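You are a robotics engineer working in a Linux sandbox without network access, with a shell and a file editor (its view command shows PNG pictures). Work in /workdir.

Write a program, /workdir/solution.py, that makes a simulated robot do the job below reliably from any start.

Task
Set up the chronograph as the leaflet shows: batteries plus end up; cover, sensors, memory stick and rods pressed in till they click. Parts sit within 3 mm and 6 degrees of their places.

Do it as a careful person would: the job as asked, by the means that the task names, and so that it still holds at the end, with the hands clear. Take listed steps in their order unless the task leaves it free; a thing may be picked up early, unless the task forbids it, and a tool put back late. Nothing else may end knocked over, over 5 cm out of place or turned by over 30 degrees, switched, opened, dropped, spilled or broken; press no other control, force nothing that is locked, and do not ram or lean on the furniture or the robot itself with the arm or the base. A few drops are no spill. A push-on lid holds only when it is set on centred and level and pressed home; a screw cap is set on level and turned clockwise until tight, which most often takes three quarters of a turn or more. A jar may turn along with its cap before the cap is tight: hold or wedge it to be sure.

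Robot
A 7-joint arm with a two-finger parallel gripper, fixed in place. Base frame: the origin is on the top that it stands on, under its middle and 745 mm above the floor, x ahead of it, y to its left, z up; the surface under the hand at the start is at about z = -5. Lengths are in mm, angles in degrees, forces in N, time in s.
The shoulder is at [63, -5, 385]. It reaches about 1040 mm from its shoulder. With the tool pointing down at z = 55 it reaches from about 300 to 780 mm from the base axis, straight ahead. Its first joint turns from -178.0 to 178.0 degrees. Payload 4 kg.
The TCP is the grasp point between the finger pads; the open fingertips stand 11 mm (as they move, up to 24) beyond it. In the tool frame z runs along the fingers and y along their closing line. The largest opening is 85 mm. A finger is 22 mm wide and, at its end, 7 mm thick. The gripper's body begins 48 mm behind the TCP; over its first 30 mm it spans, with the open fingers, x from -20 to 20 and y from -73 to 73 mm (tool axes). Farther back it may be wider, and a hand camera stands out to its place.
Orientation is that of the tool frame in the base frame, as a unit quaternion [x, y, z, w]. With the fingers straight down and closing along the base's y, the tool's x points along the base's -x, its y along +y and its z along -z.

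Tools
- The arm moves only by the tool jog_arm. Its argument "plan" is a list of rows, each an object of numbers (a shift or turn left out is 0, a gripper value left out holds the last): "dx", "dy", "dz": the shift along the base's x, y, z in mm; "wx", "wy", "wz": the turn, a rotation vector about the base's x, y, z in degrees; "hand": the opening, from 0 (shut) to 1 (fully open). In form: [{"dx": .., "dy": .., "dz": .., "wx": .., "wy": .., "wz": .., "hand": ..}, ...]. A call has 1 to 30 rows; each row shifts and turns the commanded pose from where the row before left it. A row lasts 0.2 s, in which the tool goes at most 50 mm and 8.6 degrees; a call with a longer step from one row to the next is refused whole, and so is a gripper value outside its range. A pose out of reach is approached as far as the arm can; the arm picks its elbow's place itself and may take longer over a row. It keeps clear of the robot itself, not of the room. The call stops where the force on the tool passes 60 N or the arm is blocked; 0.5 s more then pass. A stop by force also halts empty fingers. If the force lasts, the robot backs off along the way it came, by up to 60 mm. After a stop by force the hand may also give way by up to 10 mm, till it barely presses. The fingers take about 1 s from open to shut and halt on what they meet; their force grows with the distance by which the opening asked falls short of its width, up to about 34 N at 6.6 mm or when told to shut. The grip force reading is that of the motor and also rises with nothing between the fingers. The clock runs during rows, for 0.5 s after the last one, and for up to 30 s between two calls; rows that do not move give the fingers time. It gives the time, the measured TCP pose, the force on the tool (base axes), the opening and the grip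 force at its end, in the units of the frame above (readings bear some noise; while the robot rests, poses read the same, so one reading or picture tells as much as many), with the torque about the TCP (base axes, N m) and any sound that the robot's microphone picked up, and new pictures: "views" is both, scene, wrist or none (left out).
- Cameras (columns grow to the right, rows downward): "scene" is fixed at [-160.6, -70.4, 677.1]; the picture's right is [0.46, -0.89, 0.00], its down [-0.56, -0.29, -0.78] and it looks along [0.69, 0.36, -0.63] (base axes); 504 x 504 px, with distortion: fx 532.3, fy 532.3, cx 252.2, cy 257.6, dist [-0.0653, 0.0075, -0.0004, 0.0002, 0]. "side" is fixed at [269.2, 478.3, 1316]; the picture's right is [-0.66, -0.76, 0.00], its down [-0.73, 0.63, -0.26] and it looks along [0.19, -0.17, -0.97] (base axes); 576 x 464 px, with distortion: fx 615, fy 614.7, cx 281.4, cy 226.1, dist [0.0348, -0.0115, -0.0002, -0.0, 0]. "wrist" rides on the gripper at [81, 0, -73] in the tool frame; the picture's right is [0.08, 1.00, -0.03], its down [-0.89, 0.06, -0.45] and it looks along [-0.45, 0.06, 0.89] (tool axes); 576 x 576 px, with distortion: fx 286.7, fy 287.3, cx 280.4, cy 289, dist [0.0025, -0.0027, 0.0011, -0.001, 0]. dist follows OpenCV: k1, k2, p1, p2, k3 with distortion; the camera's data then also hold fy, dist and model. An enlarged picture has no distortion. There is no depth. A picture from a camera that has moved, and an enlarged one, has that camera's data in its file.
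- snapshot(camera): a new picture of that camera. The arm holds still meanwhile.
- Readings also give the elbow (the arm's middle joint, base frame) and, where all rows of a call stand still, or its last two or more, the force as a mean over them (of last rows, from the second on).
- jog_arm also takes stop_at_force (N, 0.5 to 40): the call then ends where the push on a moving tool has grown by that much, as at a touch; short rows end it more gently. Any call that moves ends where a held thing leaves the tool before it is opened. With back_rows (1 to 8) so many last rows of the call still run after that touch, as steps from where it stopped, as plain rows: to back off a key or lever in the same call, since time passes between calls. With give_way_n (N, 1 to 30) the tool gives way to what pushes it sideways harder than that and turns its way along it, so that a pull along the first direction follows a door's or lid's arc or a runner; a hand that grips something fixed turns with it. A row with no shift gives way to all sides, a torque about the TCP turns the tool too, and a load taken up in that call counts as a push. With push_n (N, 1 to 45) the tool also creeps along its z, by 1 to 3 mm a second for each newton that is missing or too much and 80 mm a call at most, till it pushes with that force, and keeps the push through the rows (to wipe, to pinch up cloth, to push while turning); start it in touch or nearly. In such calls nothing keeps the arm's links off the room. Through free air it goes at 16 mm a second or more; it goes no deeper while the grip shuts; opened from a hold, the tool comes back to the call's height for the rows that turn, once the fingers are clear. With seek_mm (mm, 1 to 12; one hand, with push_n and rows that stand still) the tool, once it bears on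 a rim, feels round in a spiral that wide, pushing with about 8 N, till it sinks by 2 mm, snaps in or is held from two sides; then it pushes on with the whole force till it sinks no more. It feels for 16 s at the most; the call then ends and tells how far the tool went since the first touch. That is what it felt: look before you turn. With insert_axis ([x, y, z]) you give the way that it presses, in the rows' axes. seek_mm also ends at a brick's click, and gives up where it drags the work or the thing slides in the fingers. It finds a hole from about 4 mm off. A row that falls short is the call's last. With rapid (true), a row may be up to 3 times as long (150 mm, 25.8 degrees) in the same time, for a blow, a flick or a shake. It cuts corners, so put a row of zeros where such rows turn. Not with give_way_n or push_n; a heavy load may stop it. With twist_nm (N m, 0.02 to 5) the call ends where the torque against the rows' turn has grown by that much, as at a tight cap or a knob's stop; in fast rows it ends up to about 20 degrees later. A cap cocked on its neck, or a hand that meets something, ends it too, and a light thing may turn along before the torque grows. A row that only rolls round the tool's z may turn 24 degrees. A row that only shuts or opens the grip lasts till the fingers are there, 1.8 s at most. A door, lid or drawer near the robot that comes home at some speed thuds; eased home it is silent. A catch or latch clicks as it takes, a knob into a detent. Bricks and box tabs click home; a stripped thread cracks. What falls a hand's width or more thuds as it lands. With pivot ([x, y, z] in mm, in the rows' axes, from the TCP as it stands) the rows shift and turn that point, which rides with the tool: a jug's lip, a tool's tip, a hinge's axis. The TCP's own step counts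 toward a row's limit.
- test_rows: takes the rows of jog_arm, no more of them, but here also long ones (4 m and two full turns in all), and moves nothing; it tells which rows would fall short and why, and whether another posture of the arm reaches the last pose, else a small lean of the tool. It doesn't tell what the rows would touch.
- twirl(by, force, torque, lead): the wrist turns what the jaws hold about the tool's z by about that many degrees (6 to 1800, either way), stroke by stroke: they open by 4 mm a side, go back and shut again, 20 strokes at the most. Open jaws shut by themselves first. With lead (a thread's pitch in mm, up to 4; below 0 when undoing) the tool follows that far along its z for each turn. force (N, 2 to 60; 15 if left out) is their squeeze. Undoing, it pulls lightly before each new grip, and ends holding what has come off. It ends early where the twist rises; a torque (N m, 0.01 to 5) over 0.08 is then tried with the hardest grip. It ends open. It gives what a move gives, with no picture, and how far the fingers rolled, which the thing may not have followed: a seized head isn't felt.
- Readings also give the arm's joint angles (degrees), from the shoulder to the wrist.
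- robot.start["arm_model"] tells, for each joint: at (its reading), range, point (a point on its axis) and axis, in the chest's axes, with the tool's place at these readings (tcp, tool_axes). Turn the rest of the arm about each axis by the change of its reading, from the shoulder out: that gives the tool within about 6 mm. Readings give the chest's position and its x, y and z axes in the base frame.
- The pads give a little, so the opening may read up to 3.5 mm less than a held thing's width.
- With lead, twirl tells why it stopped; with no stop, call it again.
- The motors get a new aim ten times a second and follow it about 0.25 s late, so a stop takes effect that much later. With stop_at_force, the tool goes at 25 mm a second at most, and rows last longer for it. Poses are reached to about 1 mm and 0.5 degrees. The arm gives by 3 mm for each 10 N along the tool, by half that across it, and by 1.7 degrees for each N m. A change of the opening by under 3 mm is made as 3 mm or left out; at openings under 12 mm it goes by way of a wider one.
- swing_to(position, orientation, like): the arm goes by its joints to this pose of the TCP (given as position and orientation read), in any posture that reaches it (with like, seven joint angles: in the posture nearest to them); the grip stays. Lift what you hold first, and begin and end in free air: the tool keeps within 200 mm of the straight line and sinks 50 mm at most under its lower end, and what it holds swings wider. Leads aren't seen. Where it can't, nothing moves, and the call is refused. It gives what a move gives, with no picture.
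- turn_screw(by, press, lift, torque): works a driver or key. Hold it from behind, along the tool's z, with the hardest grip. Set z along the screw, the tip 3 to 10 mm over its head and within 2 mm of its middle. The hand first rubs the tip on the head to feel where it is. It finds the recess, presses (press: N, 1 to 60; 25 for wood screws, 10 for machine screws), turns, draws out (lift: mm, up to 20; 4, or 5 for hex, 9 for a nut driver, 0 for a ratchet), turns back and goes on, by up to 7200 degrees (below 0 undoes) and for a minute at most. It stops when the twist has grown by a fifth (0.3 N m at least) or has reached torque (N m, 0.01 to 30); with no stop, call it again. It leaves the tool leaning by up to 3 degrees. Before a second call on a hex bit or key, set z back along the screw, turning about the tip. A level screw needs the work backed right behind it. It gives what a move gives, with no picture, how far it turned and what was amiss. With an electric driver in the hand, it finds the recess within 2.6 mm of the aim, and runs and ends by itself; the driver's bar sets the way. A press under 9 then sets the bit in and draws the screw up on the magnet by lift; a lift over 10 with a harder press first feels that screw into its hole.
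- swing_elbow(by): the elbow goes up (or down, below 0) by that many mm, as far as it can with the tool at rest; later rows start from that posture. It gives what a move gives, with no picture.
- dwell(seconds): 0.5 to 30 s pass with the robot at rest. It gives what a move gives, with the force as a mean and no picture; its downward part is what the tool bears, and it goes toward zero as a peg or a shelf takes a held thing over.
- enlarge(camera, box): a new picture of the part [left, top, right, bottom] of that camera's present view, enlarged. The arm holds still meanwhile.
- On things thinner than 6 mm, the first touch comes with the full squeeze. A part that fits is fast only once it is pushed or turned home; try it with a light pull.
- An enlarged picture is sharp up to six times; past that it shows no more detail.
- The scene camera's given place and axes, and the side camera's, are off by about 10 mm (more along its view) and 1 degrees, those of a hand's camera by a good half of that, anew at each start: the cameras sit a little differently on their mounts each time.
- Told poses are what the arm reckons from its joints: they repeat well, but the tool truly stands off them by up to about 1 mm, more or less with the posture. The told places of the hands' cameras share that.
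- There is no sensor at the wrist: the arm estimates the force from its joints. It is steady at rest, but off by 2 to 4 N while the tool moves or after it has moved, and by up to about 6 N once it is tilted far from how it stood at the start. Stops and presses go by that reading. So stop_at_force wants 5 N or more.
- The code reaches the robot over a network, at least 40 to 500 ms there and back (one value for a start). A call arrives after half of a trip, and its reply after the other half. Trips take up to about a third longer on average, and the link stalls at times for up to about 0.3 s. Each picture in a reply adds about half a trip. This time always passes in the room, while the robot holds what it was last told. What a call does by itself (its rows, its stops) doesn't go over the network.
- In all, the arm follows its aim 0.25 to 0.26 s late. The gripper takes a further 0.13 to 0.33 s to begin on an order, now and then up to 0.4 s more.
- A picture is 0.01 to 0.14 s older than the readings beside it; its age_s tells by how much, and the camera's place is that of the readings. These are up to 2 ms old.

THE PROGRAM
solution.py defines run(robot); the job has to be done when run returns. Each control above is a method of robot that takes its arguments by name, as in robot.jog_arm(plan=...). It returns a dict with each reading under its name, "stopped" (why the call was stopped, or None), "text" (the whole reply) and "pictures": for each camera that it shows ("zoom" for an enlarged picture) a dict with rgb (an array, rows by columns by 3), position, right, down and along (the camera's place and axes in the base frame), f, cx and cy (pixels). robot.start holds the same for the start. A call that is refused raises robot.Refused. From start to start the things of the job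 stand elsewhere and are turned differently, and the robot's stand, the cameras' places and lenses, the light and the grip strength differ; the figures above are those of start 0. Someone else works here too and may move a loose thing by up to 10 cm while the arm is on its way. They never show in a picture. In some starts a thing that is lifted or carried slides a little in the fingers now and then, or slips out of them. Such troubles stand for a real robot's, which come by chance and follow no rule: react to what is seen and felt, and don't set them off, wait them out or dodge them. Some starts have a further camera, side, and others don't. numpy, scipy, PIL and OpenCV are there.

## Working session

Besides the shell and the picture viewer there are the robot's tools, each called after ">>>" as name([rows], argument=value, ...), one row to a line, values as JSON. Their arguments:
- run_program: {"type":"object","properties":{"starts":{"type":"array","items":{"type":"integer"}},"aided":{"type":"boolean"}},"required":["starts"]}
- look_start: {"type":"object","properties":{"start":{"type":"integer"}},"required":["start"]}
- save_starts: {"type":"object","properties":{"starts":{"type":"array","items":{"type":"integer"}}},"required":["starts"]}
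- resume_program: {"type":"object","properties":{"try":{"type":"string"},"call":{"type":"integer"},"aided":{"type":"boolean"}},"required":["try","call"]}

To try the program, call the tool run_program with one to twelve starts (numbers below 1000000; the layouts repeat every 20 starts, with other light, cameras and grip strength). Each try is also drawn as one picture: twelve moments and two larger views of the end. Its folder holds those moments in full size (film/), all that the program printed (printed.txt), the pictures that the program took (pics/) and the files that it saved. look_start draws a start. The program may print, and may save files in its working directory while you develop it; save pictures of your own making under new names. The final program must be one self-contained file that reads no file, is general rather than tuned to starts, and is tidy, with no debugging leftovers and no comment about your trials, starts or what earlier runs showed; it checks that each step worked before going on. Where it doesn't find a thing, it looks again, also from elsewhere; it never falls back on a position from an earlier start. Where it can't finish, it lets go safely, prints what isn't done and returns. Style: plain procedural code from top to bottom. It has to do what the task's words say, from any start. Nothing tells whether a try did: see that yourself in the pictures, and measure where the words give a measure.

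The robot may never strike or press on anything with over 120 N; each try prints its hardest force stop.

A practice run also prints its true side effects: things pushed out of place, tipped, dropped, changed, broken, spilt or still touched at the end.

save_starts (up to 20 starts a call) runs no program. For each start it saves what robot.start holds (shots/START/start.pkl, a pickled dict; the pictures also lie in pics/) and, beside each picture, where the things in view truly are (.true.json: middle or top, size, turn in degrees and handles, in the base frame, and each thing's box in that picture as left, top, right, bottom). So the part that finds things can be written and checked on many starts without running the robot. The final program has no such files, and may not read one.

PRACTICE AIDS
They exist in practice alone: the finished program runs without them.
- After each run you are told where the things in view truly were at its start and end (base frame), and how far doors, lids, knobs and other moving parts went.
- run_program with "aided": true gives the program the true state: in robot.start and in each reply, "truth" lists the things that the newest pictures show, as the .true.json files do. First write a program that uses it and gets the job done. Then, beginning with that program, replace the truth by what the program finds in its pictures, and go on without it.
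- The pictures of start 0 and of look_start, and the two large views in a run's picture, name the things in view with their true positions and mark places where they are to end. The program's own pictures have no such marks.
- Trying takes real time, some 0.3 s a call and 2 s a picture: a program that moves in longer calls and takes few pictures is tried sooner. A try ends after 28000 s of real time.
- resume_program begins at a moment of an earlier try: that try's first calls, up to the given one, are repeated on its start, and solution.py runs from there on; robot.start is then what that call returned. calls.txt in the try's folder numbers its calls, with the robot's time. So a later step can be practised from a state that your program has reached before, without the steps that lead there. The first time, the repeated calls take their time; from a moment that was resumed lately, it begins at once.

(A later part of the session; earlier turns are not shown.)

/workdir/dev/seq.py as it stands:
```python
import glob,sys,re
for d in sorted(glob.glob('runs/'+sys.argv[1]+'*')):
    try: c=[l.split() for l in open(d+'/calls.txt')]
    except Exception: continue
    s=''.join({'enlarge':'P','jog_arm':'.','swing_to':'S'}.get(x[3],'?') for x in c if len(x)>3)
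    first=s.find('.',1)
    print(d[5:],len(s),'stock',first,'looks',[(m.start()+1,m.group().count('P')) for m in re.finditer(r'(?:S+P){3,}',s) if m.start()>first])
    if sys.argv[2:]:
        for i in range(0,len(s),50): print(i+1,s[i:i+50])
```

>>> run_program(starts=[122,124,131,132,135,120,123,125,126,128,129,138])

```text
start 122: the program ran to its end; ended at 983 s after 473 calls; force stops 0; side effects: none; picture: runs/037_start122/film.png
truly, at the start (base frame, mm): chronograph base middle [327.0, 183.0, 18.0], turned -31.0 degrees; battery middle [782.0, -133.0, 22.0], turned 141.0 degrees; battery middle [661.0, -71.0, 22.0], turned 5.0 degrees; battery middle [445.0, -31.0, 22.0], turned -27.0 degrees; light screen middle [581.0, 113.0, 5.0], turned 48.0 degrees; light screen middle [486.0, -50.0, 5.0], turned -46.0 degrees; green sensor middle [609.0, -12.0, 13.0], turned 139.0 degrees; red sensor middle [674.0, -266.0, 13.0], turned -5.0 degrees; battery cover middle [179.0, -13.0, 13.0], turned -84.0 degrees; memory stick middle [555.0, -290.0, 31.0], turned 155.0 degrees; screen rod middle [507.0, -267.0, 71.0], turned 75.0 degrees; screen rod middle [529.0, -221.0, 71.0], turned 145.0 degrees; screen rod middle [551.0, -174.0, 71.0], turned -28.0 degrees; screen rod middle [573.0, -128.0, 71.0], turned 72.0 degrees; blind slat middle [593.0, -612.0, 389.0], turned to 0.0 degrees (shut -2.0, open 82.0); chronograph parts block middle [564.0, -209.0, 10.0], turned -25.0 degrees
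truly, at the end (base frame, mm): chronograph base middle [327.0, 182.0, 18.0], turned -31.0 degrees; battery middle [313.0, 214.0, 34.0], turned -160.0 degrees; battery middle [338.0, 200.0, 34.0], turned -25.0 degrees; battery middle [361.0, 185.0, 34.0], turned -58.0 degrees; light screen middle [235.0, 237.0, 138.0], turned 149.0 degrees; light screen middle [419.0, 126.0, 138.0], turned -31.0 degrees; green sensor middle [234.0, 237.0, 34.0], turned 150.0 degrees; red sensor middle [419.0, 127.0, 34.0], turned -31.0 degrees; battery cover middle [337.0, 200.0, 47.0], turned -31.0 degrees; memory stick middle [357.0, 132.0, 43.0], turned 149.0 degrees; screen rod middle [401.0, 97.0, 78.0], turned 161.0 degrees; screen rod middle [437.0, 158.0, 78.0], turned -159.0 degrees; screen rod middle [252.0, 268.0, 78.0], turned -3.0 degrees; screen rod middle [216.0, 207.0, 78.0], turned 97.0 degrees; chronograph leaflet middle [596.0, 272.0, 125.0], turned -33.0 degrees; reducer ring middle [118.0, 249.0, 8.0], turned -153.0 degrees
truly, parts that move: blind slat turns from -2 (shut) to 82 (open) degrees: 0 at the start, 0 to 0 on the way, 0 at the end
The chronograph is set up.

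start 124: the program ran to its end; ended at 1276 s after 532 calls; force stops 0; side effects: none; picture: runs/037_start124/film.png
truly, at the start (base frame, mm): chronograph base middle [276.0, 163.0, 16.0], turned -80.0 degrees; battery middle [410.0, -144.0, 21.0], turned 169.0 degrees; battery middle [181.0, -418.0, 21.0], turned -46.0 degrees; battery middle [120.0, -309.0, 21.0], turned -99.0 degrees; light screen middle [328.0, -117.0, 2.0], turned -177.0 degrees; light screen middle [397.0, -43.0, 2.0], turned 29.0 degrees; green sensor middle [470.0, -293.0, 10.0], turned -101.0 degrees; red sensor middle [308.0, -359.0, 10.0], turned 112.0 degrees; battery cover middle [156.0, 114.0, 11.0], turned -96.0 degrees; memory stick middle [232.0, -308.0, 31.0], turned 100.0 degrees; screen rod middle [223.0, -251.0, 74.0], turned -61.0 degrees; screen rod middle [278.0, -242.0, 74.0], turned -95.0 degrees; screen rod middle [333.0, -232.0, 74.0], turned 80.0 degrees; screen rod middle [389.0, -222.0, 74.0], turned 55.0 degrees; chronograph leaflet middle [567.0, -17.0, 126.0], turned -81.0 degrees; reducer ring middle [375.0, 339.0, 4.0], turned 157.0 degrees
truly, at the end (base frame, mm): chronograph base middle [276.0, 163.0, 16.0], turned -80.0 degrees; battery middle [299.0, 167.0, 33.0], turned -46.0 degrees; battery middle [293.0, 198.0, 33.0], turned 130.0 degrees; battery middle [304.0, 136.0, 33.0], turned 16.0 degrees; light screen middle [296.0, 47.0, 147.0], turned -80.0 degrees; light screen middle [256.0, 279.0, 147.0], turned 100.0 degrees; green sensor middle [255.0, 279.0, 34.0], turned -80.0 degrees; red sensor middle [297.0, 47.0, 34.0], turned 101.0 degrees; battery cover middle [298.0, 167.0, 48.0], turned 100.0 degrees; memory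 stick middle [256.0, 102.0, 43.0], turned -79.0 degrees; screen rod middle [259.0, 40.0, 82.0], turned 59.0 degrees; screen rod middle [335.0, 54.0, 82.0], turned -66.0 degrees; screen rod middle [217.0, 272.0, 82.0], turned 155.0 degrees; screen rod middle [294.0, 286.0, 82.0], turned 145.0 degrees; reducer ring middle [375.0, 339.0, 4.0], turned 157.0 degrees; chronograph leaflet middle [567.0, -17.0, 126.0], turned -81.0 degrees
truly, parts that move: blind slat turns from -2 (shut) to 82 (open) degrees: 0 at the start, 0 to 0 on the way, 0 at the end
The chronograph is set up.

start 131: the program ran to its end; ended at 972 s after 481 calls; force stops 0; side effects: none; picture: runs/037_start131/film.png
truly, at the start (base frame, mm): chronograph base middle [302.0, 131.0, 16.0], turned -76.0 degrees; battery middle [450.0, -220.0, 21.0], turned 7.0 degrees; battery middle [501.0, -254.0, 21.0], turned 77.0 degrees; battery middle [317.0, -403.0, 21.0], turned 53.0 degrees; light screen middle [259.0, -122.0, 2.0], turned 176.0 degrees; light screen middle [382.0, -122.0, 2.0], turned 131.0 degrees; green sensor middle [373.0, -377.0, 10.0], turned -1.0 degrees; red sensor middle [218.0, -408.0, 10.0], turned -79.0 degrees; battery cover middle [188.0, 57.0, 11.0], turned -92.0 degrees; memory stick middle [219.0, -317.0, 32.0], turned -89.0 degrees; screen rod middle [212.0, -258.0, 76.0], turned -4.0 degrees; screen rod middle [270.0, -251.0, 76.0], turned -108.0 degrees; screen rod middle [328.0, -244.0, 76.0], turned 26.0 degrees; screen rod middle [386.0, -237.0, 76.0], turned -50.0 degrees; chronograph leaflet middle [528.0, 51.0, 123.0], turned -79.0 degrees
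truly, at the end (base frame, mm): chronograph base middle [302.0, 131.0, 16.0], turned -76.0 degrees; battery middle [317.0, 167.0, 34.0], turned 141.0 degrees; battery middle [333.0, 105.0, 34.0], turned 120.0 degrees; battery middle [324.0, 137.0, 34.0], turned -143.0 degrees; light screen middle [330.0, 12.0, 153.0], turned -77.0 degrees; light screen middle [273.0, 250.0, 153.0], turned 104.0 degrees; green sensor middle [273.0, 250.0, 35.0], turned 104.0 degrees; red sensor middle [331.0, 12.0, 35.0], turned -76.0 degrees; battery cover middle [325.0, 136.0, 49.0], turned 104.0 degrees; memory stick middle [285.0, 66.0, 44.0], turned 104.0 degrees; screen rod middle [292.0, 2.0, 85.0], turned 4.0 degrees; screen rod middle [234.0, 240.0, 85.0], turned -20.0 degrees; screen rod middle [370.0, 21.0, 85.0], turned 48.0 degrees; screen rod middle [312.0, 259.0, 85.0], turned 31.0 degrees; chronograph leaflet middle [528.0, 51.0, 123.0], turned -79.0 degrees; chronograph parts block middle [302.0, -277.0, 7.0], turned -83.0 degrees
truly, parts that move: blind slat turns from -2 (shut) to 82 (open) degrees: 0 at the start, 0 to 0 on the way, 0 at the end
The chronograph is set up.

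start 132: the program ran to its end; ended at 1018 s after 500 calls; force stops 0; side effects: none; picture: runs/037_start132/film.png
truly, at the start (base frame, mm): chronograph base middle [256.0, 266.0, 14.0], turned -8.0 degrees; battery middle [351.0, 152.0, 19.0], turned 54.0 degrees; battery middle [546.0, 352.0, 19.0], turned -149.0 degrees; battery middle [771.0, 279.0, 19.0], turned 47.0 degrees; light screen middle [450.0, 239.0, 0.0], turned -7.0 degrees; light screen middle [526.0, 242.0, 0.0], turned -9.0 degrees; green sensor middle [723.0, -10.0, 8.0], turned -12.0 degrees; red sensor middle [670.0, 27.0, 8.0], turned -85.0 degrees; battery cover middle [353.0, 366.0, 9.0], turned -169.0 degrees; memory stick middle [684.0, 112.0, 29.0], turned -175.0 degrees; screen rod middle [626.0, 107.0, 73.0], turned -124.0 degrees; screen rod middle [621.0, 164.0, 73.0], turned -52.0 degrees; screen rod middle [616.0, 221.0, 73.0], turned 169.0 degrees; screen rod middle [611.0, 277.0, 73.0], turned 59.0 degrees; chronograph parts block middle [647.0, 194.0, 5.0], turned 5.0 degrees; blind slat middle [837.0, -270.0, 383.0], turned to 0.0 degrees (shut -2.0, open 82.0)
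truly, at the end (base frame, mm): chronograph base middle [256.0, 266.0, 14.0], turned -8.0 degrees; battery middle [260.0, 288.0, 31.0], turned 172.0 degrees; battery middle [229.0, 293.0, 31.0], turned 174.0 degrees; light screen middle [374.0, 249.0, 147.0], turned 172.0 degrees; light screen middle [138.0, 283.0, 147.0], turned -8.0 degrees; green sensor middle [138.0, 283.0, 32.0], turned -8.0 degrees; red sensor middle [374.0, 249.0, 32.0], turned -8.0 degrees; battery cover middle [260.0, 289.0, 46.0], turned 172.0 degrees; memory stick middle [309.0, 227.0, 42.0], turned 172.0 degrees; screen rod middle [380.0, 288.0, 81.0], turned -93.0 degrees; screen rod middle [369.0, 210.0, 81.0], turned -80.0 degrees; screen rod middle [144.0, 322.0, 81.0], turned -144.0 degrees; screen rod middle [133.0, 244.0, 81.0], turned 61.0 degrees; reducer ring middle [61.0, 373.0, 1.0], turned -121.0 degrees; red paddle middle [44.0, 285.0, -2.0], turned -4.0 degrees; keeper bar middle [43.0, 468.0, -2.0], turned 9.0 degrees
truly, parts that move: blind slat turns from -2 (shut) to 82 (open) degrees: 0 at the start, 0 to 0 on the way, 0 at the end
The chronograph is set up.

start 135: the program ran to its end; ended at 1082 s after 539 calls; force stops 0; side effects: none; picture: runs/037_start135/film.png
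truly, at the start (base frame, mm): chronograph base middle [290.0, 135.0, 16.0], turned -87.0 degrees; battery middle [200.0, -368.0, 21.0], turned -30.0 degrees; battery middle [162.0, 31.0, 21.0], turned 120.0 degrees; battery middle [219.0, -399.0, 21.0], turned 131.0 degrees; light screen middle [468.0, -248.0, 2.0], turned -167.0 degrees; light screen middle [336.0, -118.0, 2.0], turned 16.0 degrees; green sensor middle [421.0, -368.0, 10.0], turned 134.0 degrees; red sensor middle [186.0, -39.0, 10.0], turned -45.0 degrees; battery cover middle [403.0, -12.0, 11.0], turned -120.0 degrees; memory stick middle [199.0, -313.0, 32.0], turned 98.0 degrees; screen rod middle [191.0, -255.0, 76.0], turned -105.0 degrees; screen rod middle [248.0, -247.0, 76.0], turned 17.0 degrees; screen rod middle [306.0, -239.0, 76.0], turned 140.0 degrees; screen rod middle [364.0, -230.0, 76.0], turned -73.0 degrees; chronograph leaflet middle [580.0, -1.0, 118.0], turned -83.0 degrees
truly, at the end (base frame, mm): chronograph base middle [285.0, 137.0, 16.0], turned -85.0 degrees; battery middle [308.0, 139.0, 34.0], turned -33.0 degrees; battery middle [311.0, 107.0, 34.0], turned 95.0 degrees; battery middle [305.0, 171.0, 34.0], turned -57.0 degrees; light screen middle [274.0, 258.0, 152.0], turned -84.0 degrees; light screen middle [297.0, 16.0, 152.0], turned 95.0 degrees; green sensor middle [274.0, 258.0, 35.0], turned -84.0 degrees; red sensor middle [296.0, 16.0, 35.0], turned -85.0 degrees; battery cover middle [308.0, 139.0, 49.0], turned -85.0 degrees; memory stick middle [259.0, 76.0, 44.0], turned -84.0 degrees; screen rod middle [256.0, 12.0, 85.0], turned 15.0 degrees; screen rod middle [336.0, 20.0, 85.0], turned 41.0 degrees; screen rod middle [234.0, 254.0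, 85.0], turned -142.0 degrees; screen rod middle [314.0, 262.0, 85.0], turned 14.0 degrees; reducer ring middle [340.0, 347.0, 4.0], turned -176.0 degrees; chronograph leaflet middle [580.0, -1.0, 118.0], turned -83.0 degrees
truly, parts that move: blind slat turns from -2 (shut) to 82 (open) degrees: 0 at the start, 0 to 0 on the way, 0 at the end
The chronograph is set up.

start 120: the program ran to its end; ended at 1090 s after 491 calls; force stops 0; side effects: none; picture: runs/037_start120/film.png
truly, at the start (base frame, mm): chronograph base middle [267.0, 292.0, 14.0], turned 176.0 degrees; battery middle [706.0, 165.0, 19.0], turned 74.0 degrees; battery middle [349.0, 390.0, 19.0], turned -4.0 degrees; battery middle [609.0, 463.0, 19.0], turned 88.0 degrees; light screen middle [467.0, 222.0, 1.0], turned -15.0 degrees; light screen middle [540.0, 292.0, 1.0], turned 18.0 degrees; green sensor middle [551.0, 439.0, 9.0], turned -145.0 degrees; red sensor middle [657.0, 488.0, 9.0], turned -161.0 degrees; battery cover middle [323.0, 121.0, 10.0], turned -31.0 degrees; memory stick middle [708.0, 260.0, 28.0], turned -170.0 degrees; screen rod middle [656.0, 247.0, 69.0], turned -86.0 degrees; screen rod middle [643.0, 299.0, 69.0], turned 61.0 degrees; screen rod middle [630.0, 351.0, 69.0], turned 41.0 degrees; screen rod middle [617.0, 402.0, 69.0], turned 86.0 degrees; chronograph leaflet middle [382.0, 567.0, 124.0], turned 4.0 degrees; chronograph parts block middle [663.0, 331.0, 6.0], turned 14.0 degrees
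truly, at the end (base frame, mm): chronograph base middle [272.0, 293.0, 14.0], turned 176.0 degrees; battery middle [270.0, 272.0, 31.0], turned 54.0 degrees; battery middle [299.0, 270.0, 31.0], turned -69.0 degrees; battery middle [241.0, 274.0, 31.0], turned -171.0 degrees; light screen middle [383.0, 284.0, 139.0], turned -4.0 degrees; light screen middle [161.0, 301.0, 139.0], turned -4.0 degrees; green sensor middle [383.0, 284.0, 31.0], turned 176.0 degrees; red sensor middle [161.0, 301.0, 31.0], turned -4.0 degrees; battery cover middle [270.0, 271.0, 45.0], turned -5.0 degrees; memory stick middle [221.0, 326.0, 40.0], turned -5.0 degrees; screen rod middle [385.0, 321.0, 77.0], turned -74.0 degrees; screen rod middle [380.0, 247.0, 77.0], turned 27.0 degrees; screen rod middle [163.0, 338.0, 77.0], turned 37.0 degrees; screen rod middle [158.0, 264.0, 77.0], turned 82.0 degrees; chronograph leaflet middle [382.0, 567.0, 124.0], turned 4.0 degrees; reducer ring middle [73.0, 301.0, 4.0], turned -123.0 degrees
truly, parts that move: blind slat turns from -2 (shut) to 82 (open) degrees: 0 at the start, 0 to 0 on the way, 0 at the end
The chronograph is set up.

start 123: the program ran to its end; ended at 1051 s after 529 calls; force stops 0; side effects: none; picture: runs/037_start123/film.png
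truly, at the start (base frame, mm): chronograph base middle [381.0, 109.0, 16.0], turned -33.0 degrees; battery middle [513.0, -21.0, 21.0], turned 141.0 degrees; battery middle [720.0, -290.0, 21.0], turned -13.0 degrees; battery middle [585.0, -41.0, 21.0], turned -67.0 degrees; light screen middle [778.0, -250.0, 4.0], turned -111.0 degrees; light screen middle [445.0, -217.0, 4.0], turned -33.0 degrees; green sensor middle [776.0, 52.0, 11.0], turned 13.0 degrees; red sensor middle [597.0, -376.0, 11.0], turned -177.0 degrees; battery cover middle [422.0, -78.0, 12.0], turned -71.0 degrees; memory stick middle [658.0, -251.0, 30.0], turned 149.0 degrees; screen rod middle [615.0, -221.0, 70.0], turned -109.0 degrees; screen rod middle [645.0, -178.0, 70.0], turned 28.0 degrees; screen rod middle [675.0, -135.0, 70.0], turned -57.0 degrees; screen rod middle [705.0, -93.0, 70.0], turned 106.0 degrees; chronograph leaflet middle [581.0, 197.0, 125.0], turned -31.0 degrees; reducer ring middle [211.0, 225.0, 6.0], turned -141.0 degrees
truly, at the end (base frame, mm): chronograph base middle [381.0, 109.0, 16.0], turned -33.0 degrees; battery middle [416.0, 111.0, 32.0], turned 108.0 degrees; battery middle [369.0, 143.0, 32.0], turned 44.0 degrees; battery middle [393.0, 127.0, 32.0], turned -100.0 degrees; light screen middle [290.0, 169.0, 138.0], turned 148.0 degrees; light screen middle [473.0, 50.0, 138.0], turned -33.0 degrees; green sensor middle [289.0, 168.0, 33.0], turned 147.0 degrees; red sensor middle [473.0, 50.0, 33.0], turned 147.0 degrees; battery cover middle [392.0, 127.0, 46.0], turned -33.0 degrees; memory stick middle [410.0, 57.0, 42.0], turned 148.0 degrees; screen rod middle [492.0, 81.0, 78.0], turned -76.0 degrees; screen rod middle [453.0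, 20.0, 78.0], turned 1.0 degrees; screen rod middle [309.0, 199.0, 78.0], turned -38.0 degrees; screen rod middle [270.0, 138.0, 78.0], turned 126.0 degrees; chronograph leaflet middle [581.0, 197.0, 125.0], turned -31.0 degrees; reducer ring middle [211.0, 225.0, 6.0], turned -141.0 degrees
truly, parts that move: blind slat turns from -2 (shut) to 82 (open) degrees: 0 at the start, 0 to 0 on the way, 0 at the end
The chronograph is set up.

start 125: the program ran to its end; ended at 978 s after 487 calls; force stops 0; side effects: none; picture: runs/037_start125/film.png
truly, at the start (base frame, mm): chronograph base middle [137.0, 294.0, 20.0], turned 11.0 degrees; battery middle [392.0, 457.0, 25.0], turned 150.0 degrees; battery middle [658.0, 327.0, 25.0], turned 60.0 degrees; battery middle [406.0, 510.0, 25.0], turned 79.0 degrees; light screen middle [360.0, 324.0, 5.0], turned -18.0 degrees; light screen middle [711.0, 195.0, 5.0], turned -53.0 degrees; green sensor middle [613.0, 503.0, 14.0], turned 67.0 degrees; red sensor middle [329.0, 445.0, 14.0], turned -153.0 degrees; battery cover middle [83.0, 389.0, 14.0], turned 15.0 degrees; memory stick middle [583.0, 257.0, 35.0], turned -170.0 degrees; screen rod middle [524.0, 247.0, 80.0], turned 82.0 degrees; screen rod middle [514.0, 305.0, 80.0], turned -142.0 degrees; screen rod middle [504.0, 363.0, 80.0], turned -73.0 degrees; screen rod middle [495.0, 421.0, 80.0], turned -44.0 degrees; chronograph leaflet middle [236.0, 594.0, 127.0], turned 12.0 degrees; reducer ring middle [-79.0, 336.0, 7.0], turned -84.0 degrees
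truly, at the end (base frame, mm): chronograph base middle [137.0, 294.0, 20.0], turned 11.0 degrees; battery middle [164.0, 324.0, 37.0], turned 101.0 degrees; battery middle [101.0, 311.0, 37.0], turned 116.0 degrees; battery middle [132.0, 316.0, 37.0], turned 45.0 degrees; light screen middle [258.0, 318.0, 157.0], turned 11.0 degrees; light screen middle [15.0, 269.0, 157.0], turned 11.0 degrees; green sensor middle [16.0, 270.0, 38.0], turned 11.0 degrees; red sensor middle [258.0, 318.0, 38.0], turned -169.0 degrees; battery cover middle [133.0, 317.0, 53.0], turned 11.0 degrees; memory stick middle [201.0, 274.0, 48.0], turned -168.0 degrees; screen rod middle [250.0, 358.0, 89.0], turned 113.0 degrees; screen rod middle [266.0, 278.0, 89.0], turned -156.0 degrees; screen rod middle [8.0, 310.0, 89.0], turned -12.0 degrees; screen rod middle [24.0, 230.0, 89.0], turned -9.0 degrees; chronograph leaflet middle [236.0, 594.0, 127.0], turned 12.0 degrees; reducer ring middle [-79.0, 336.0, 7.0], turned -84.0 degrees
truly, parts that move: blind slat turns from -2 (shut) to 82 (open) degrees: 0 at the start, 0 to 0 on the way, 0 at the end
The chronograph is set up.

start 126: the program ran to its end; ended at 889 s after 463 calls; force stops 0; side effects: none; picture: runs/037_start126/film.png
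truly, at the start (base frame, mm): chronograph base middle [142.0, 277.0, 21.0], turned 172.0 degrees; battery middle [675.0, 268.0, 26.0], turned 77.0 degrees; battery middle [353.0, 350.0, 26.0], turned 38.0 degrees; battery middle [432.0, 339.0, 26.0], turned 62.0 degrees; light screen middle [359.0, 145.0, 6.0], turned -97.0 degrees; light screen middle [434.0, 427.0, 6.0], turned 106.0 degrees; green sensor middle [566.0, 472.0, 15.0], turned -145.0 degrees; red sensor middle [668.0, 82.0, 15.0], turned -118.0 degrees; battery cover middle [158.0, 145.0, 15.0], turned 8.0 degrees; memory stick middle [584.0, 200.0, 36.0], turned -178.0 degrees; screen rod middle [524.0, 197.0, 81.0], turned -133.0 degrees; screen rod middle [521.0, 256.0, 81.0], turned -88.0 degrees; screen rod middle [519.0, 315.0, 81.0], turned -79.0 degrees; screen rod middle [516.0, 373.0, 81.0], turned 3.0 degrees; chronograph parts block middle [550.0, 286.0, 12.0], turned 2.0 degrees; chronograph leaflet middle [282.0, 558.0, 126.0], turned 5.0 degrees
truly, at the end (base frame, mm): chronograph base middle [142.0, 277.0, 21.0], turned 172.0 degrees; battery middle [107.0, 259.0, 39.0], turned 130.0 degrees; battery middle [170.0, 250.0, 39.0], turned -14.0 degrees; battery middle [139.0, 254.0, 39.0], turned -5.0 degrees; light screen middle [263.0, 261.0, 158.0], turned -8.0 degrees; light screen middle [20.0, 294.0, 158.0], turned 172.0 degrees; green sensor middle [264.0, 261.0, 40.0], turned 172.0 degrees; red sensor middle [20.0, 293.0, 40.0], turned -7.0 degrees; battery cover middle [139.0, 254.0, 54.0], turned -8.0 degrees; memory stick middle [88.0, 317.0, 49.0], turned 173.0 degrees; screen rod middle [269.0, 301.0, 90.0], turned -99.0 degrees; screen rod middle [25.0, 334.0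, 90.0], turned -8.0 degrees; screen rod middle [258.0, 221.0, 90.0], turned -89.0 degrees; screen rod middle [15.0, 253.0, 90.0], turned 23.0 degrees; chronograph leaflet middle [282.0, 558.0, 126.0], turned 5.0 degrees; reducer ring middle [-89.0, 281.0, 7.0], turned -83.0 degrees
truly, parts that move: blind slat turns from -2 (shut) to 82 (open) degrees: 0 at the start, 0 to 0 on the way, 0 at the end
The chronograph is set up.

start 128: the program ran to its end; ended at 932 s after 486 calls; force stops 0; side effects: none; picture: runs/037_start128/film.png
truly, at the start (base frame, mm): chronograph base middle [331.0, 237.0, 19.0], turned -3.0 degrees; battery middle [596.0, 149.0, 24.0], turned -45.0 degrees; battery middle [764.0, 49.0, 24.0], turned 55.0 degrees; battery middle [536.0, 248.0, 24.0], turned -151.0 degrees; light screen middle [530.0, 112.0, 5.0], turned -1.0 degrees; light screen middle [590.0, 17.0, 5.0], turned -11.0 degrees; green sensor middle [722.0, 154.0, 13.0], turned 70.0 degrees; red sensor middle [802.0, -20.0, 13.0], turned 112.0 degrees; battery cover middle [262.0, 110.0, 14.0], turned -24.0 degrees; memory stick middle [685.0, -113.0, 34.0], turned 166.0 degrees; screen rod middle [630.0, -99.0, 76.0], turned 124.0 degrees; screen rod middle [643.0, -45.0, 76.0], turned -93.0 degrees; screen rod middle [657.0, 10.0, 76.0], turned 51.0 degrees; screen rod middle [671.0, 64.0, 76.0], turned 50.0 degrees; keeper bar middle [123.0, 431.0, 4.0], turned -16.0 degrees; chronograph leaflet middle [586.0, 409.0, 130.0], turned -15.0 degrees
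truly, at the end (base frame, mm): chronograph base middle [331.0, 237.0, 19.0], turned -3.0 degrees; battery middle [333.0, 260.0, 36.0], turned -60.0 degrees; battery middle [302.0, 261.0, 36.0], turned 98.0 degrees; battery middle [363.0, 258.0, 36.0], turned 176.0 degrees; light screen middle [449.0, 231.0, 150.0], turned -3.0 degrees; light screen middle [214.0, 244.0, 150.0], turned -3.0 degrees; green sensor middle [213.0, 244.0, 37.0], turned 177.0 degrees; red sensor middle [448.0, 231.0, 37.0], turned 177.0 degrees; battery cover middle [332.0, 260.0, 50.0], turned -3.0 degrees; memory stick middle [385.0, 203.0, 46.0], turned 177.0 degrees; screen rod middle [450.0, 269.0, 85.0], turned 179.0 degrees; screen rod middle [446.0, 192.0, 85.0], turned -97.0 degrees; screen rod middle [216.0, 283.0, 85.0], turned 63.0 degrees; screen rod middle [211.0, 205.0, 85.0], turned 74.0 degrees; chronograph leaflet middle [586.0, 409.0, 130.0], turned -15.0 degrees; reducer ring middle [127.0, 270.0, 6.0], turned -122.0 degrees
truly, parts that move: blind slat turns from -2 (shut) to 82 (open) degrees: 0 at the start, 0 to 0 on the way, 0 at the end
The chronograph is set up.

start 129: the program ran to its end; ended at 1179 s after 515 calls; force stops 0; side effects: none; picture: runs/037_start129/film.png
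truly, at the start (base frame, mm): chronograph base middle [369.0, -20.0, 15.0], turned -27.0 degrees; battery middle [656.0, -114.0, 20.0], turned 179.0 degrees; battery middle [502.0, 84.0, 20.0], turned -87.0 degrees; battery middle [805.0, -394.0, 20.0], turned 133.0 degrees; light screen middle [547.0, -176.0, 2.0], turned -43.0 degrees; light screen middle [587.0, -221.0, 2.0], turned -39.0 degrees; green sensor middle [596.0, -65.0, 10.0], turned -167.0 degrees; red sensor middle [882.0, -276.0, 10.0], turned -78.0 degrees; battery cover middle [318.0, -161.0, 10.0], turned -34.0 degrees; memory stick middle [674.0, -323.0, 29.0], turned 147.0 degrees; screen rod middle [629.0, -294.0, 69.0], turned -79.0 degrees; screen rod middle [658.0, -250.0, 69.0], turned 107.0 degrees; screen rod middle [686.0, -206.0, 69.0], turned -69.0 degrees; screen rod middle [715.0, -162.0, 69.0], turned 58.0 degrees; blind slat middle [528.0, -797.0, 386.0], turned to 0.0 degrees (shut -2.0, open 82.0)
truly, at the end (base frame, mm): chronograph base middle [369.0, -20.0, 15.0], turned -27.0 degrees; battery middle [379.0, -1.0, 31.0], turned 151.0 degrees; battery middle [405.0, -14.0, 31.0], turned -114.0 degrees; battery middle [353.0, 12.0, 31.0], turned 106.0 degrees; light screen middle [467.0, -71.0, 138.0], turned -27.0 degrees; light screen middle [272.0, 31.0, 138.0], turned -27.0 degrees; green sensor middle [272.0, 31.0, 32.0], turned 153.0 degrees; red sensor middle [467.0, -70.0, 32.0], turned 152.0 degrees; battery cover middle [379.0, -1.0, 45.0], turned -27.0 degrees; memory stick middle [403.0, -69.0, 40.0], turned 153.0 degrees; screen rod middle [484.0, -38.0, 77.0], turned -43.0 degrees; screen rod middle [450.0, -102.0, 77.0], turned 68.0 degrees; screen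 rod middle [289.0, 63.0, 77.0], turned -84.0 degrees; screen rod middle [255.0, -1.0, 77.0], turned -19.0 degrees; reducer ring middle [300.0, 130.0, 4.0], turned 170.0 degrees; red paddle middle [202.0, 84.0, 0.0], turned -30.0 degrees
truly, parts that move: blind slat turns from -2 (shut) to 82 (open) degrees: 0 at the start, 0 to 0 on the way, 0 at the end
The chronograph is set up.

start 138: the program ran to its end; ended at 998 s after 512 calls; force stops 0; side effects: none; picture: runs/037_start138/film.png
truly, at the start (base frame, mm): chronograph base middle [223.0, 256.0, 20.0], turned 137.0 degrees; battery middle [342.0, 110.0, 24.0], turned 167.0 degrees; battery middle [662.0, -99.0, 24.0], turned 168.0 degrees; battery middle [567.0, -233.0, 24.0], turned 2.0 degrees; light screen middle [423.0, 173.0, 6.0], turned -11.0 degrees; light screen middle [266.0, -5.0, 6.0], turned -28.0 degrees; green sensor middle [401.0, 70.0, 14.0], turned -18.0 degrees; red sensor middle [725.0, 3.0, 14.0], turned -11.0 degrees; battery cover middle [209.0, 73.0, 15.0], turned -15.0 degrees; memory stick middle [523.0, -69.0, 34.0], turned 154.0 degrees; screen rod middle [473.0, -45.0, 76.0], turned -122.0 degrees; screen rod middle [497.0, 5.0, 76.0], turned 107.0 degrees; screen rod middle [521.0, 55.0, 76.0], turned 57.0 degrees; screen rod middle [545.0, 104.0, 76.0], turned -147.0 degrees; chronograph parts block middle [534.0, 17.0, 11.0], turned -26.0 degrees
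truly, at the end (base frame, mm): chronograph base middle [223.0, 256.0, 20.0], turned 137.0 degrees; battery middle [208.0, 240.0, 37.0], turned -72.0 degrees; battery middle [230.0, 220.0, 37.0], turned -144.0 degrees; battery middle [186.0, 261.0, 37.0], turned -11.0 degrees; light screen middle [139.0, 336.0, 149.0], turned -43.0 degrees; light screen middle [307.0, 176.0, 149.0], turned -43.0 degrees; green sensor middle [307.0, 176.0, 37.0], turned -43.0 degrees; red sensor middle [139.0, 335.0, 37.0], turned 137.0 degrees; battery cover middle [208.0, 240.0, 51.0], turned 137.0 degrees; memory stick middle [204.0, 315.0, 46.0], turned -43.0 degrees; screen rod middle [113.0, 307.0, 85.0], turned -49.0 degrees; screen rod middle [165.0, 363.0, 85.0], turned -180.0 degrees; screen rod middle [333.0, 204.0, 85.0], turned 70.0 degrees; screen rod middle [281.0, 149.0, 85.0], turned -149.0 degrees; chronograph leaflet middle [479.0, 342.0, 130.0], turned -32.0 degrees; reducer ring middle [34.0, 339.0, 9.0], turned -124.0 degrees
truly, parts that move: blind slat turns from -2 (shut) to 82 (open) degrees: 0 at the start, 0 to 0 on the way, 0 at the end
The chronograph is set up.
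```

```bash
cd /workdir && cat dev/measure.py | head -60; python3 dev/seq.py 037 | cut -c1-900; ls runs/037_start122
```

```text
import numpy as np
# base; batteries; screens; green; red; cover; stick; rods  (x y z [turn]) as reported at the end of run 036
D={102:"328 184 18 -31|315 216 34,338 202 34,363 186 34|236 240 138 149,421 129 138 -31|236 239 34 149|420 129 34 -31|339 201 47 -31|358 133 43 149|254 269 78,438 159 78,402 98 78,217 208 78",
104:"276 163 16 -80|298 167 33,294 197 33,304 137 33|298 47 147 -80,256 279 147 100|256 279 34 -80|297 47 34 100|299 167 48 -80|256 102 43 -79|259 40 82,335 54 82,217 272 82,294 286 82",
109:"368 -19 15 -28|378 -1 31,403 -14 31,352 13 31|465 -70 138 -27,270 32 138 -28|270 32 32 153|465 -70 32 152|377 -1 45 -28|400 -69 40 153|482 -38 77,448 -102 77,287 64 77,254 0 77",
107:"324 285 19 -171|357 268 36,297 259 36,327 263 36|437 302 148 9,209 268 148 8|437 302 37 -171|210 267 37 9|327 263 50 9|265 306 46 -171|431 340 84,443 265 84,204 305 84,216 230 84",
110:"338 216 14 -6|310 241 31,371 234 31,340 238 31|223 228 143 -6,453 204 143 -6|223 228 32 174|453 204 32 -6|340 238 45 -6|390 180 41 -6|457 242 79,449 166 79,227 266 79,219 190 79",
111:"302 131 16 -76|317 167 34,332 105 34,325 136 34|331 12 153 -77,273 250 153 104|273 250 35 103|331 12 35 -76|325 136 49 104|285 66 44 104|291 2 85,234 240 85,370 21 85,313 259 85",
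113:"121 308 16 16|142 336 32,115 328 32|14 277 140 17,227 340 140 -164|15 276 33 16|227 339 33 16|115 328 46 -163|180 295 42 -163|238 304 79,217 374 79,4 311 79,25 241 79",
114:"322 184 20 -15|357 198 38,298 214 38,328 205 38|436 154 152 -15,208 213 152 -15|207 214 39 -15|436 154 39 165|327 206 52 -15|368 140 48 -15|446 192 87,426 116 87,217 251 87,197 176 87",
116:"327 289 14 -1|296 312 31,358 311 31,328 312 31|208 291 147 179,446 286 147 -1|208 291 32 -1|446 286 32 179|328 311 46 -1|384 256 41 180|447 326 81,446 247 81,209 330 81,207 252 81",
117:"197 290 10 -3|170 313 27,227 310 27,198 311 27|84 296 136 -3,310 284 136 -3|85 296 28 177|310 284 28 177|198 311 41 -3|250 258 36 177|83 258 73,87 333 73,308 247 73,312 321 73",
119:"358 183 18 165|353 163 33,326 171 33,380 157 33|255 211 138 -16,462 154 138 -16|462 155 34 -15|255 212 34 -15|353 164 47 -15|316 224 43 165|471 189 78,452 121 78,264 246 78,246 178 78",
121:"285 271 10 -7|259 296 27,288 292 27,317 289 27|398 258 136 173,173 286 136 173|173 285 28 173|397 257 28 -7|288 293 41 -7|335 235 36 -7|402 294 74,392 220 74,178 322 74,169 248 74"}
SE=[[(x,22,17) for x in(-30,0,30)],[(x,0,129) for x in(-115,115)],[(-115,0,18)],[(115,0,18)],[(0,22,31)],[(55,-30,27)],[(x,y,65) for x in(-115,115) for y in(-38,38)]]
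for s,t in D.items():
    G=[[list(map(float,p.split())) for p in g.split(',')] for g in t.split('|')]; b=G[0][0]; a=np.radians(b[3]); R=np.array([[np.cos(a),-np.sin(a),0],[np.sin(a),np.cos(a),0],[0,0,1]])
    sc=np.hypot(*np.subtract(G[3][0],G[4][0])[:2])/230
    e=[min(np.linalg.norm(np.subtract(p[:3],b[:3])@R-sc*np.array(q)) for q in se) for g,se in zip(G[1:],SE) for p in g]
    print(s,'worst mm %.1f'%max(e),'worst deg',max(abs((p[3]-b[3]+90)%180-90) for g in G[1:] for p in g if len(p)>3),len(e),'parts')
037_start120 491 stock 56 looks [(195, 6)]
037_start122 473 stock 53 looks [(160, 3)]
037_start123 529 stock 53 looks [(156, 6), (209, 3)]
037_start124 532 stock 79 looks [(190, 3), (221, 3)]
037_start125 487 stock 59 looks [(67, 4)]
037_start126 463 stock 56 looks []
037_start128 486 stock 56 looks []
037_start129 515 stock 53 looks [(87, 6)]
037_start131 481 stock 54 looks [(171, 3)]
037_start132 500 stock 53 looks [(463, 3)]
037_start135 539 stock 64 looks [(111, 3), (226, 6)]
037_start138 512 stock 61 looks [(241, 6)]
calls.txt
film
film.png
pics
printed.txt
solution.py
```

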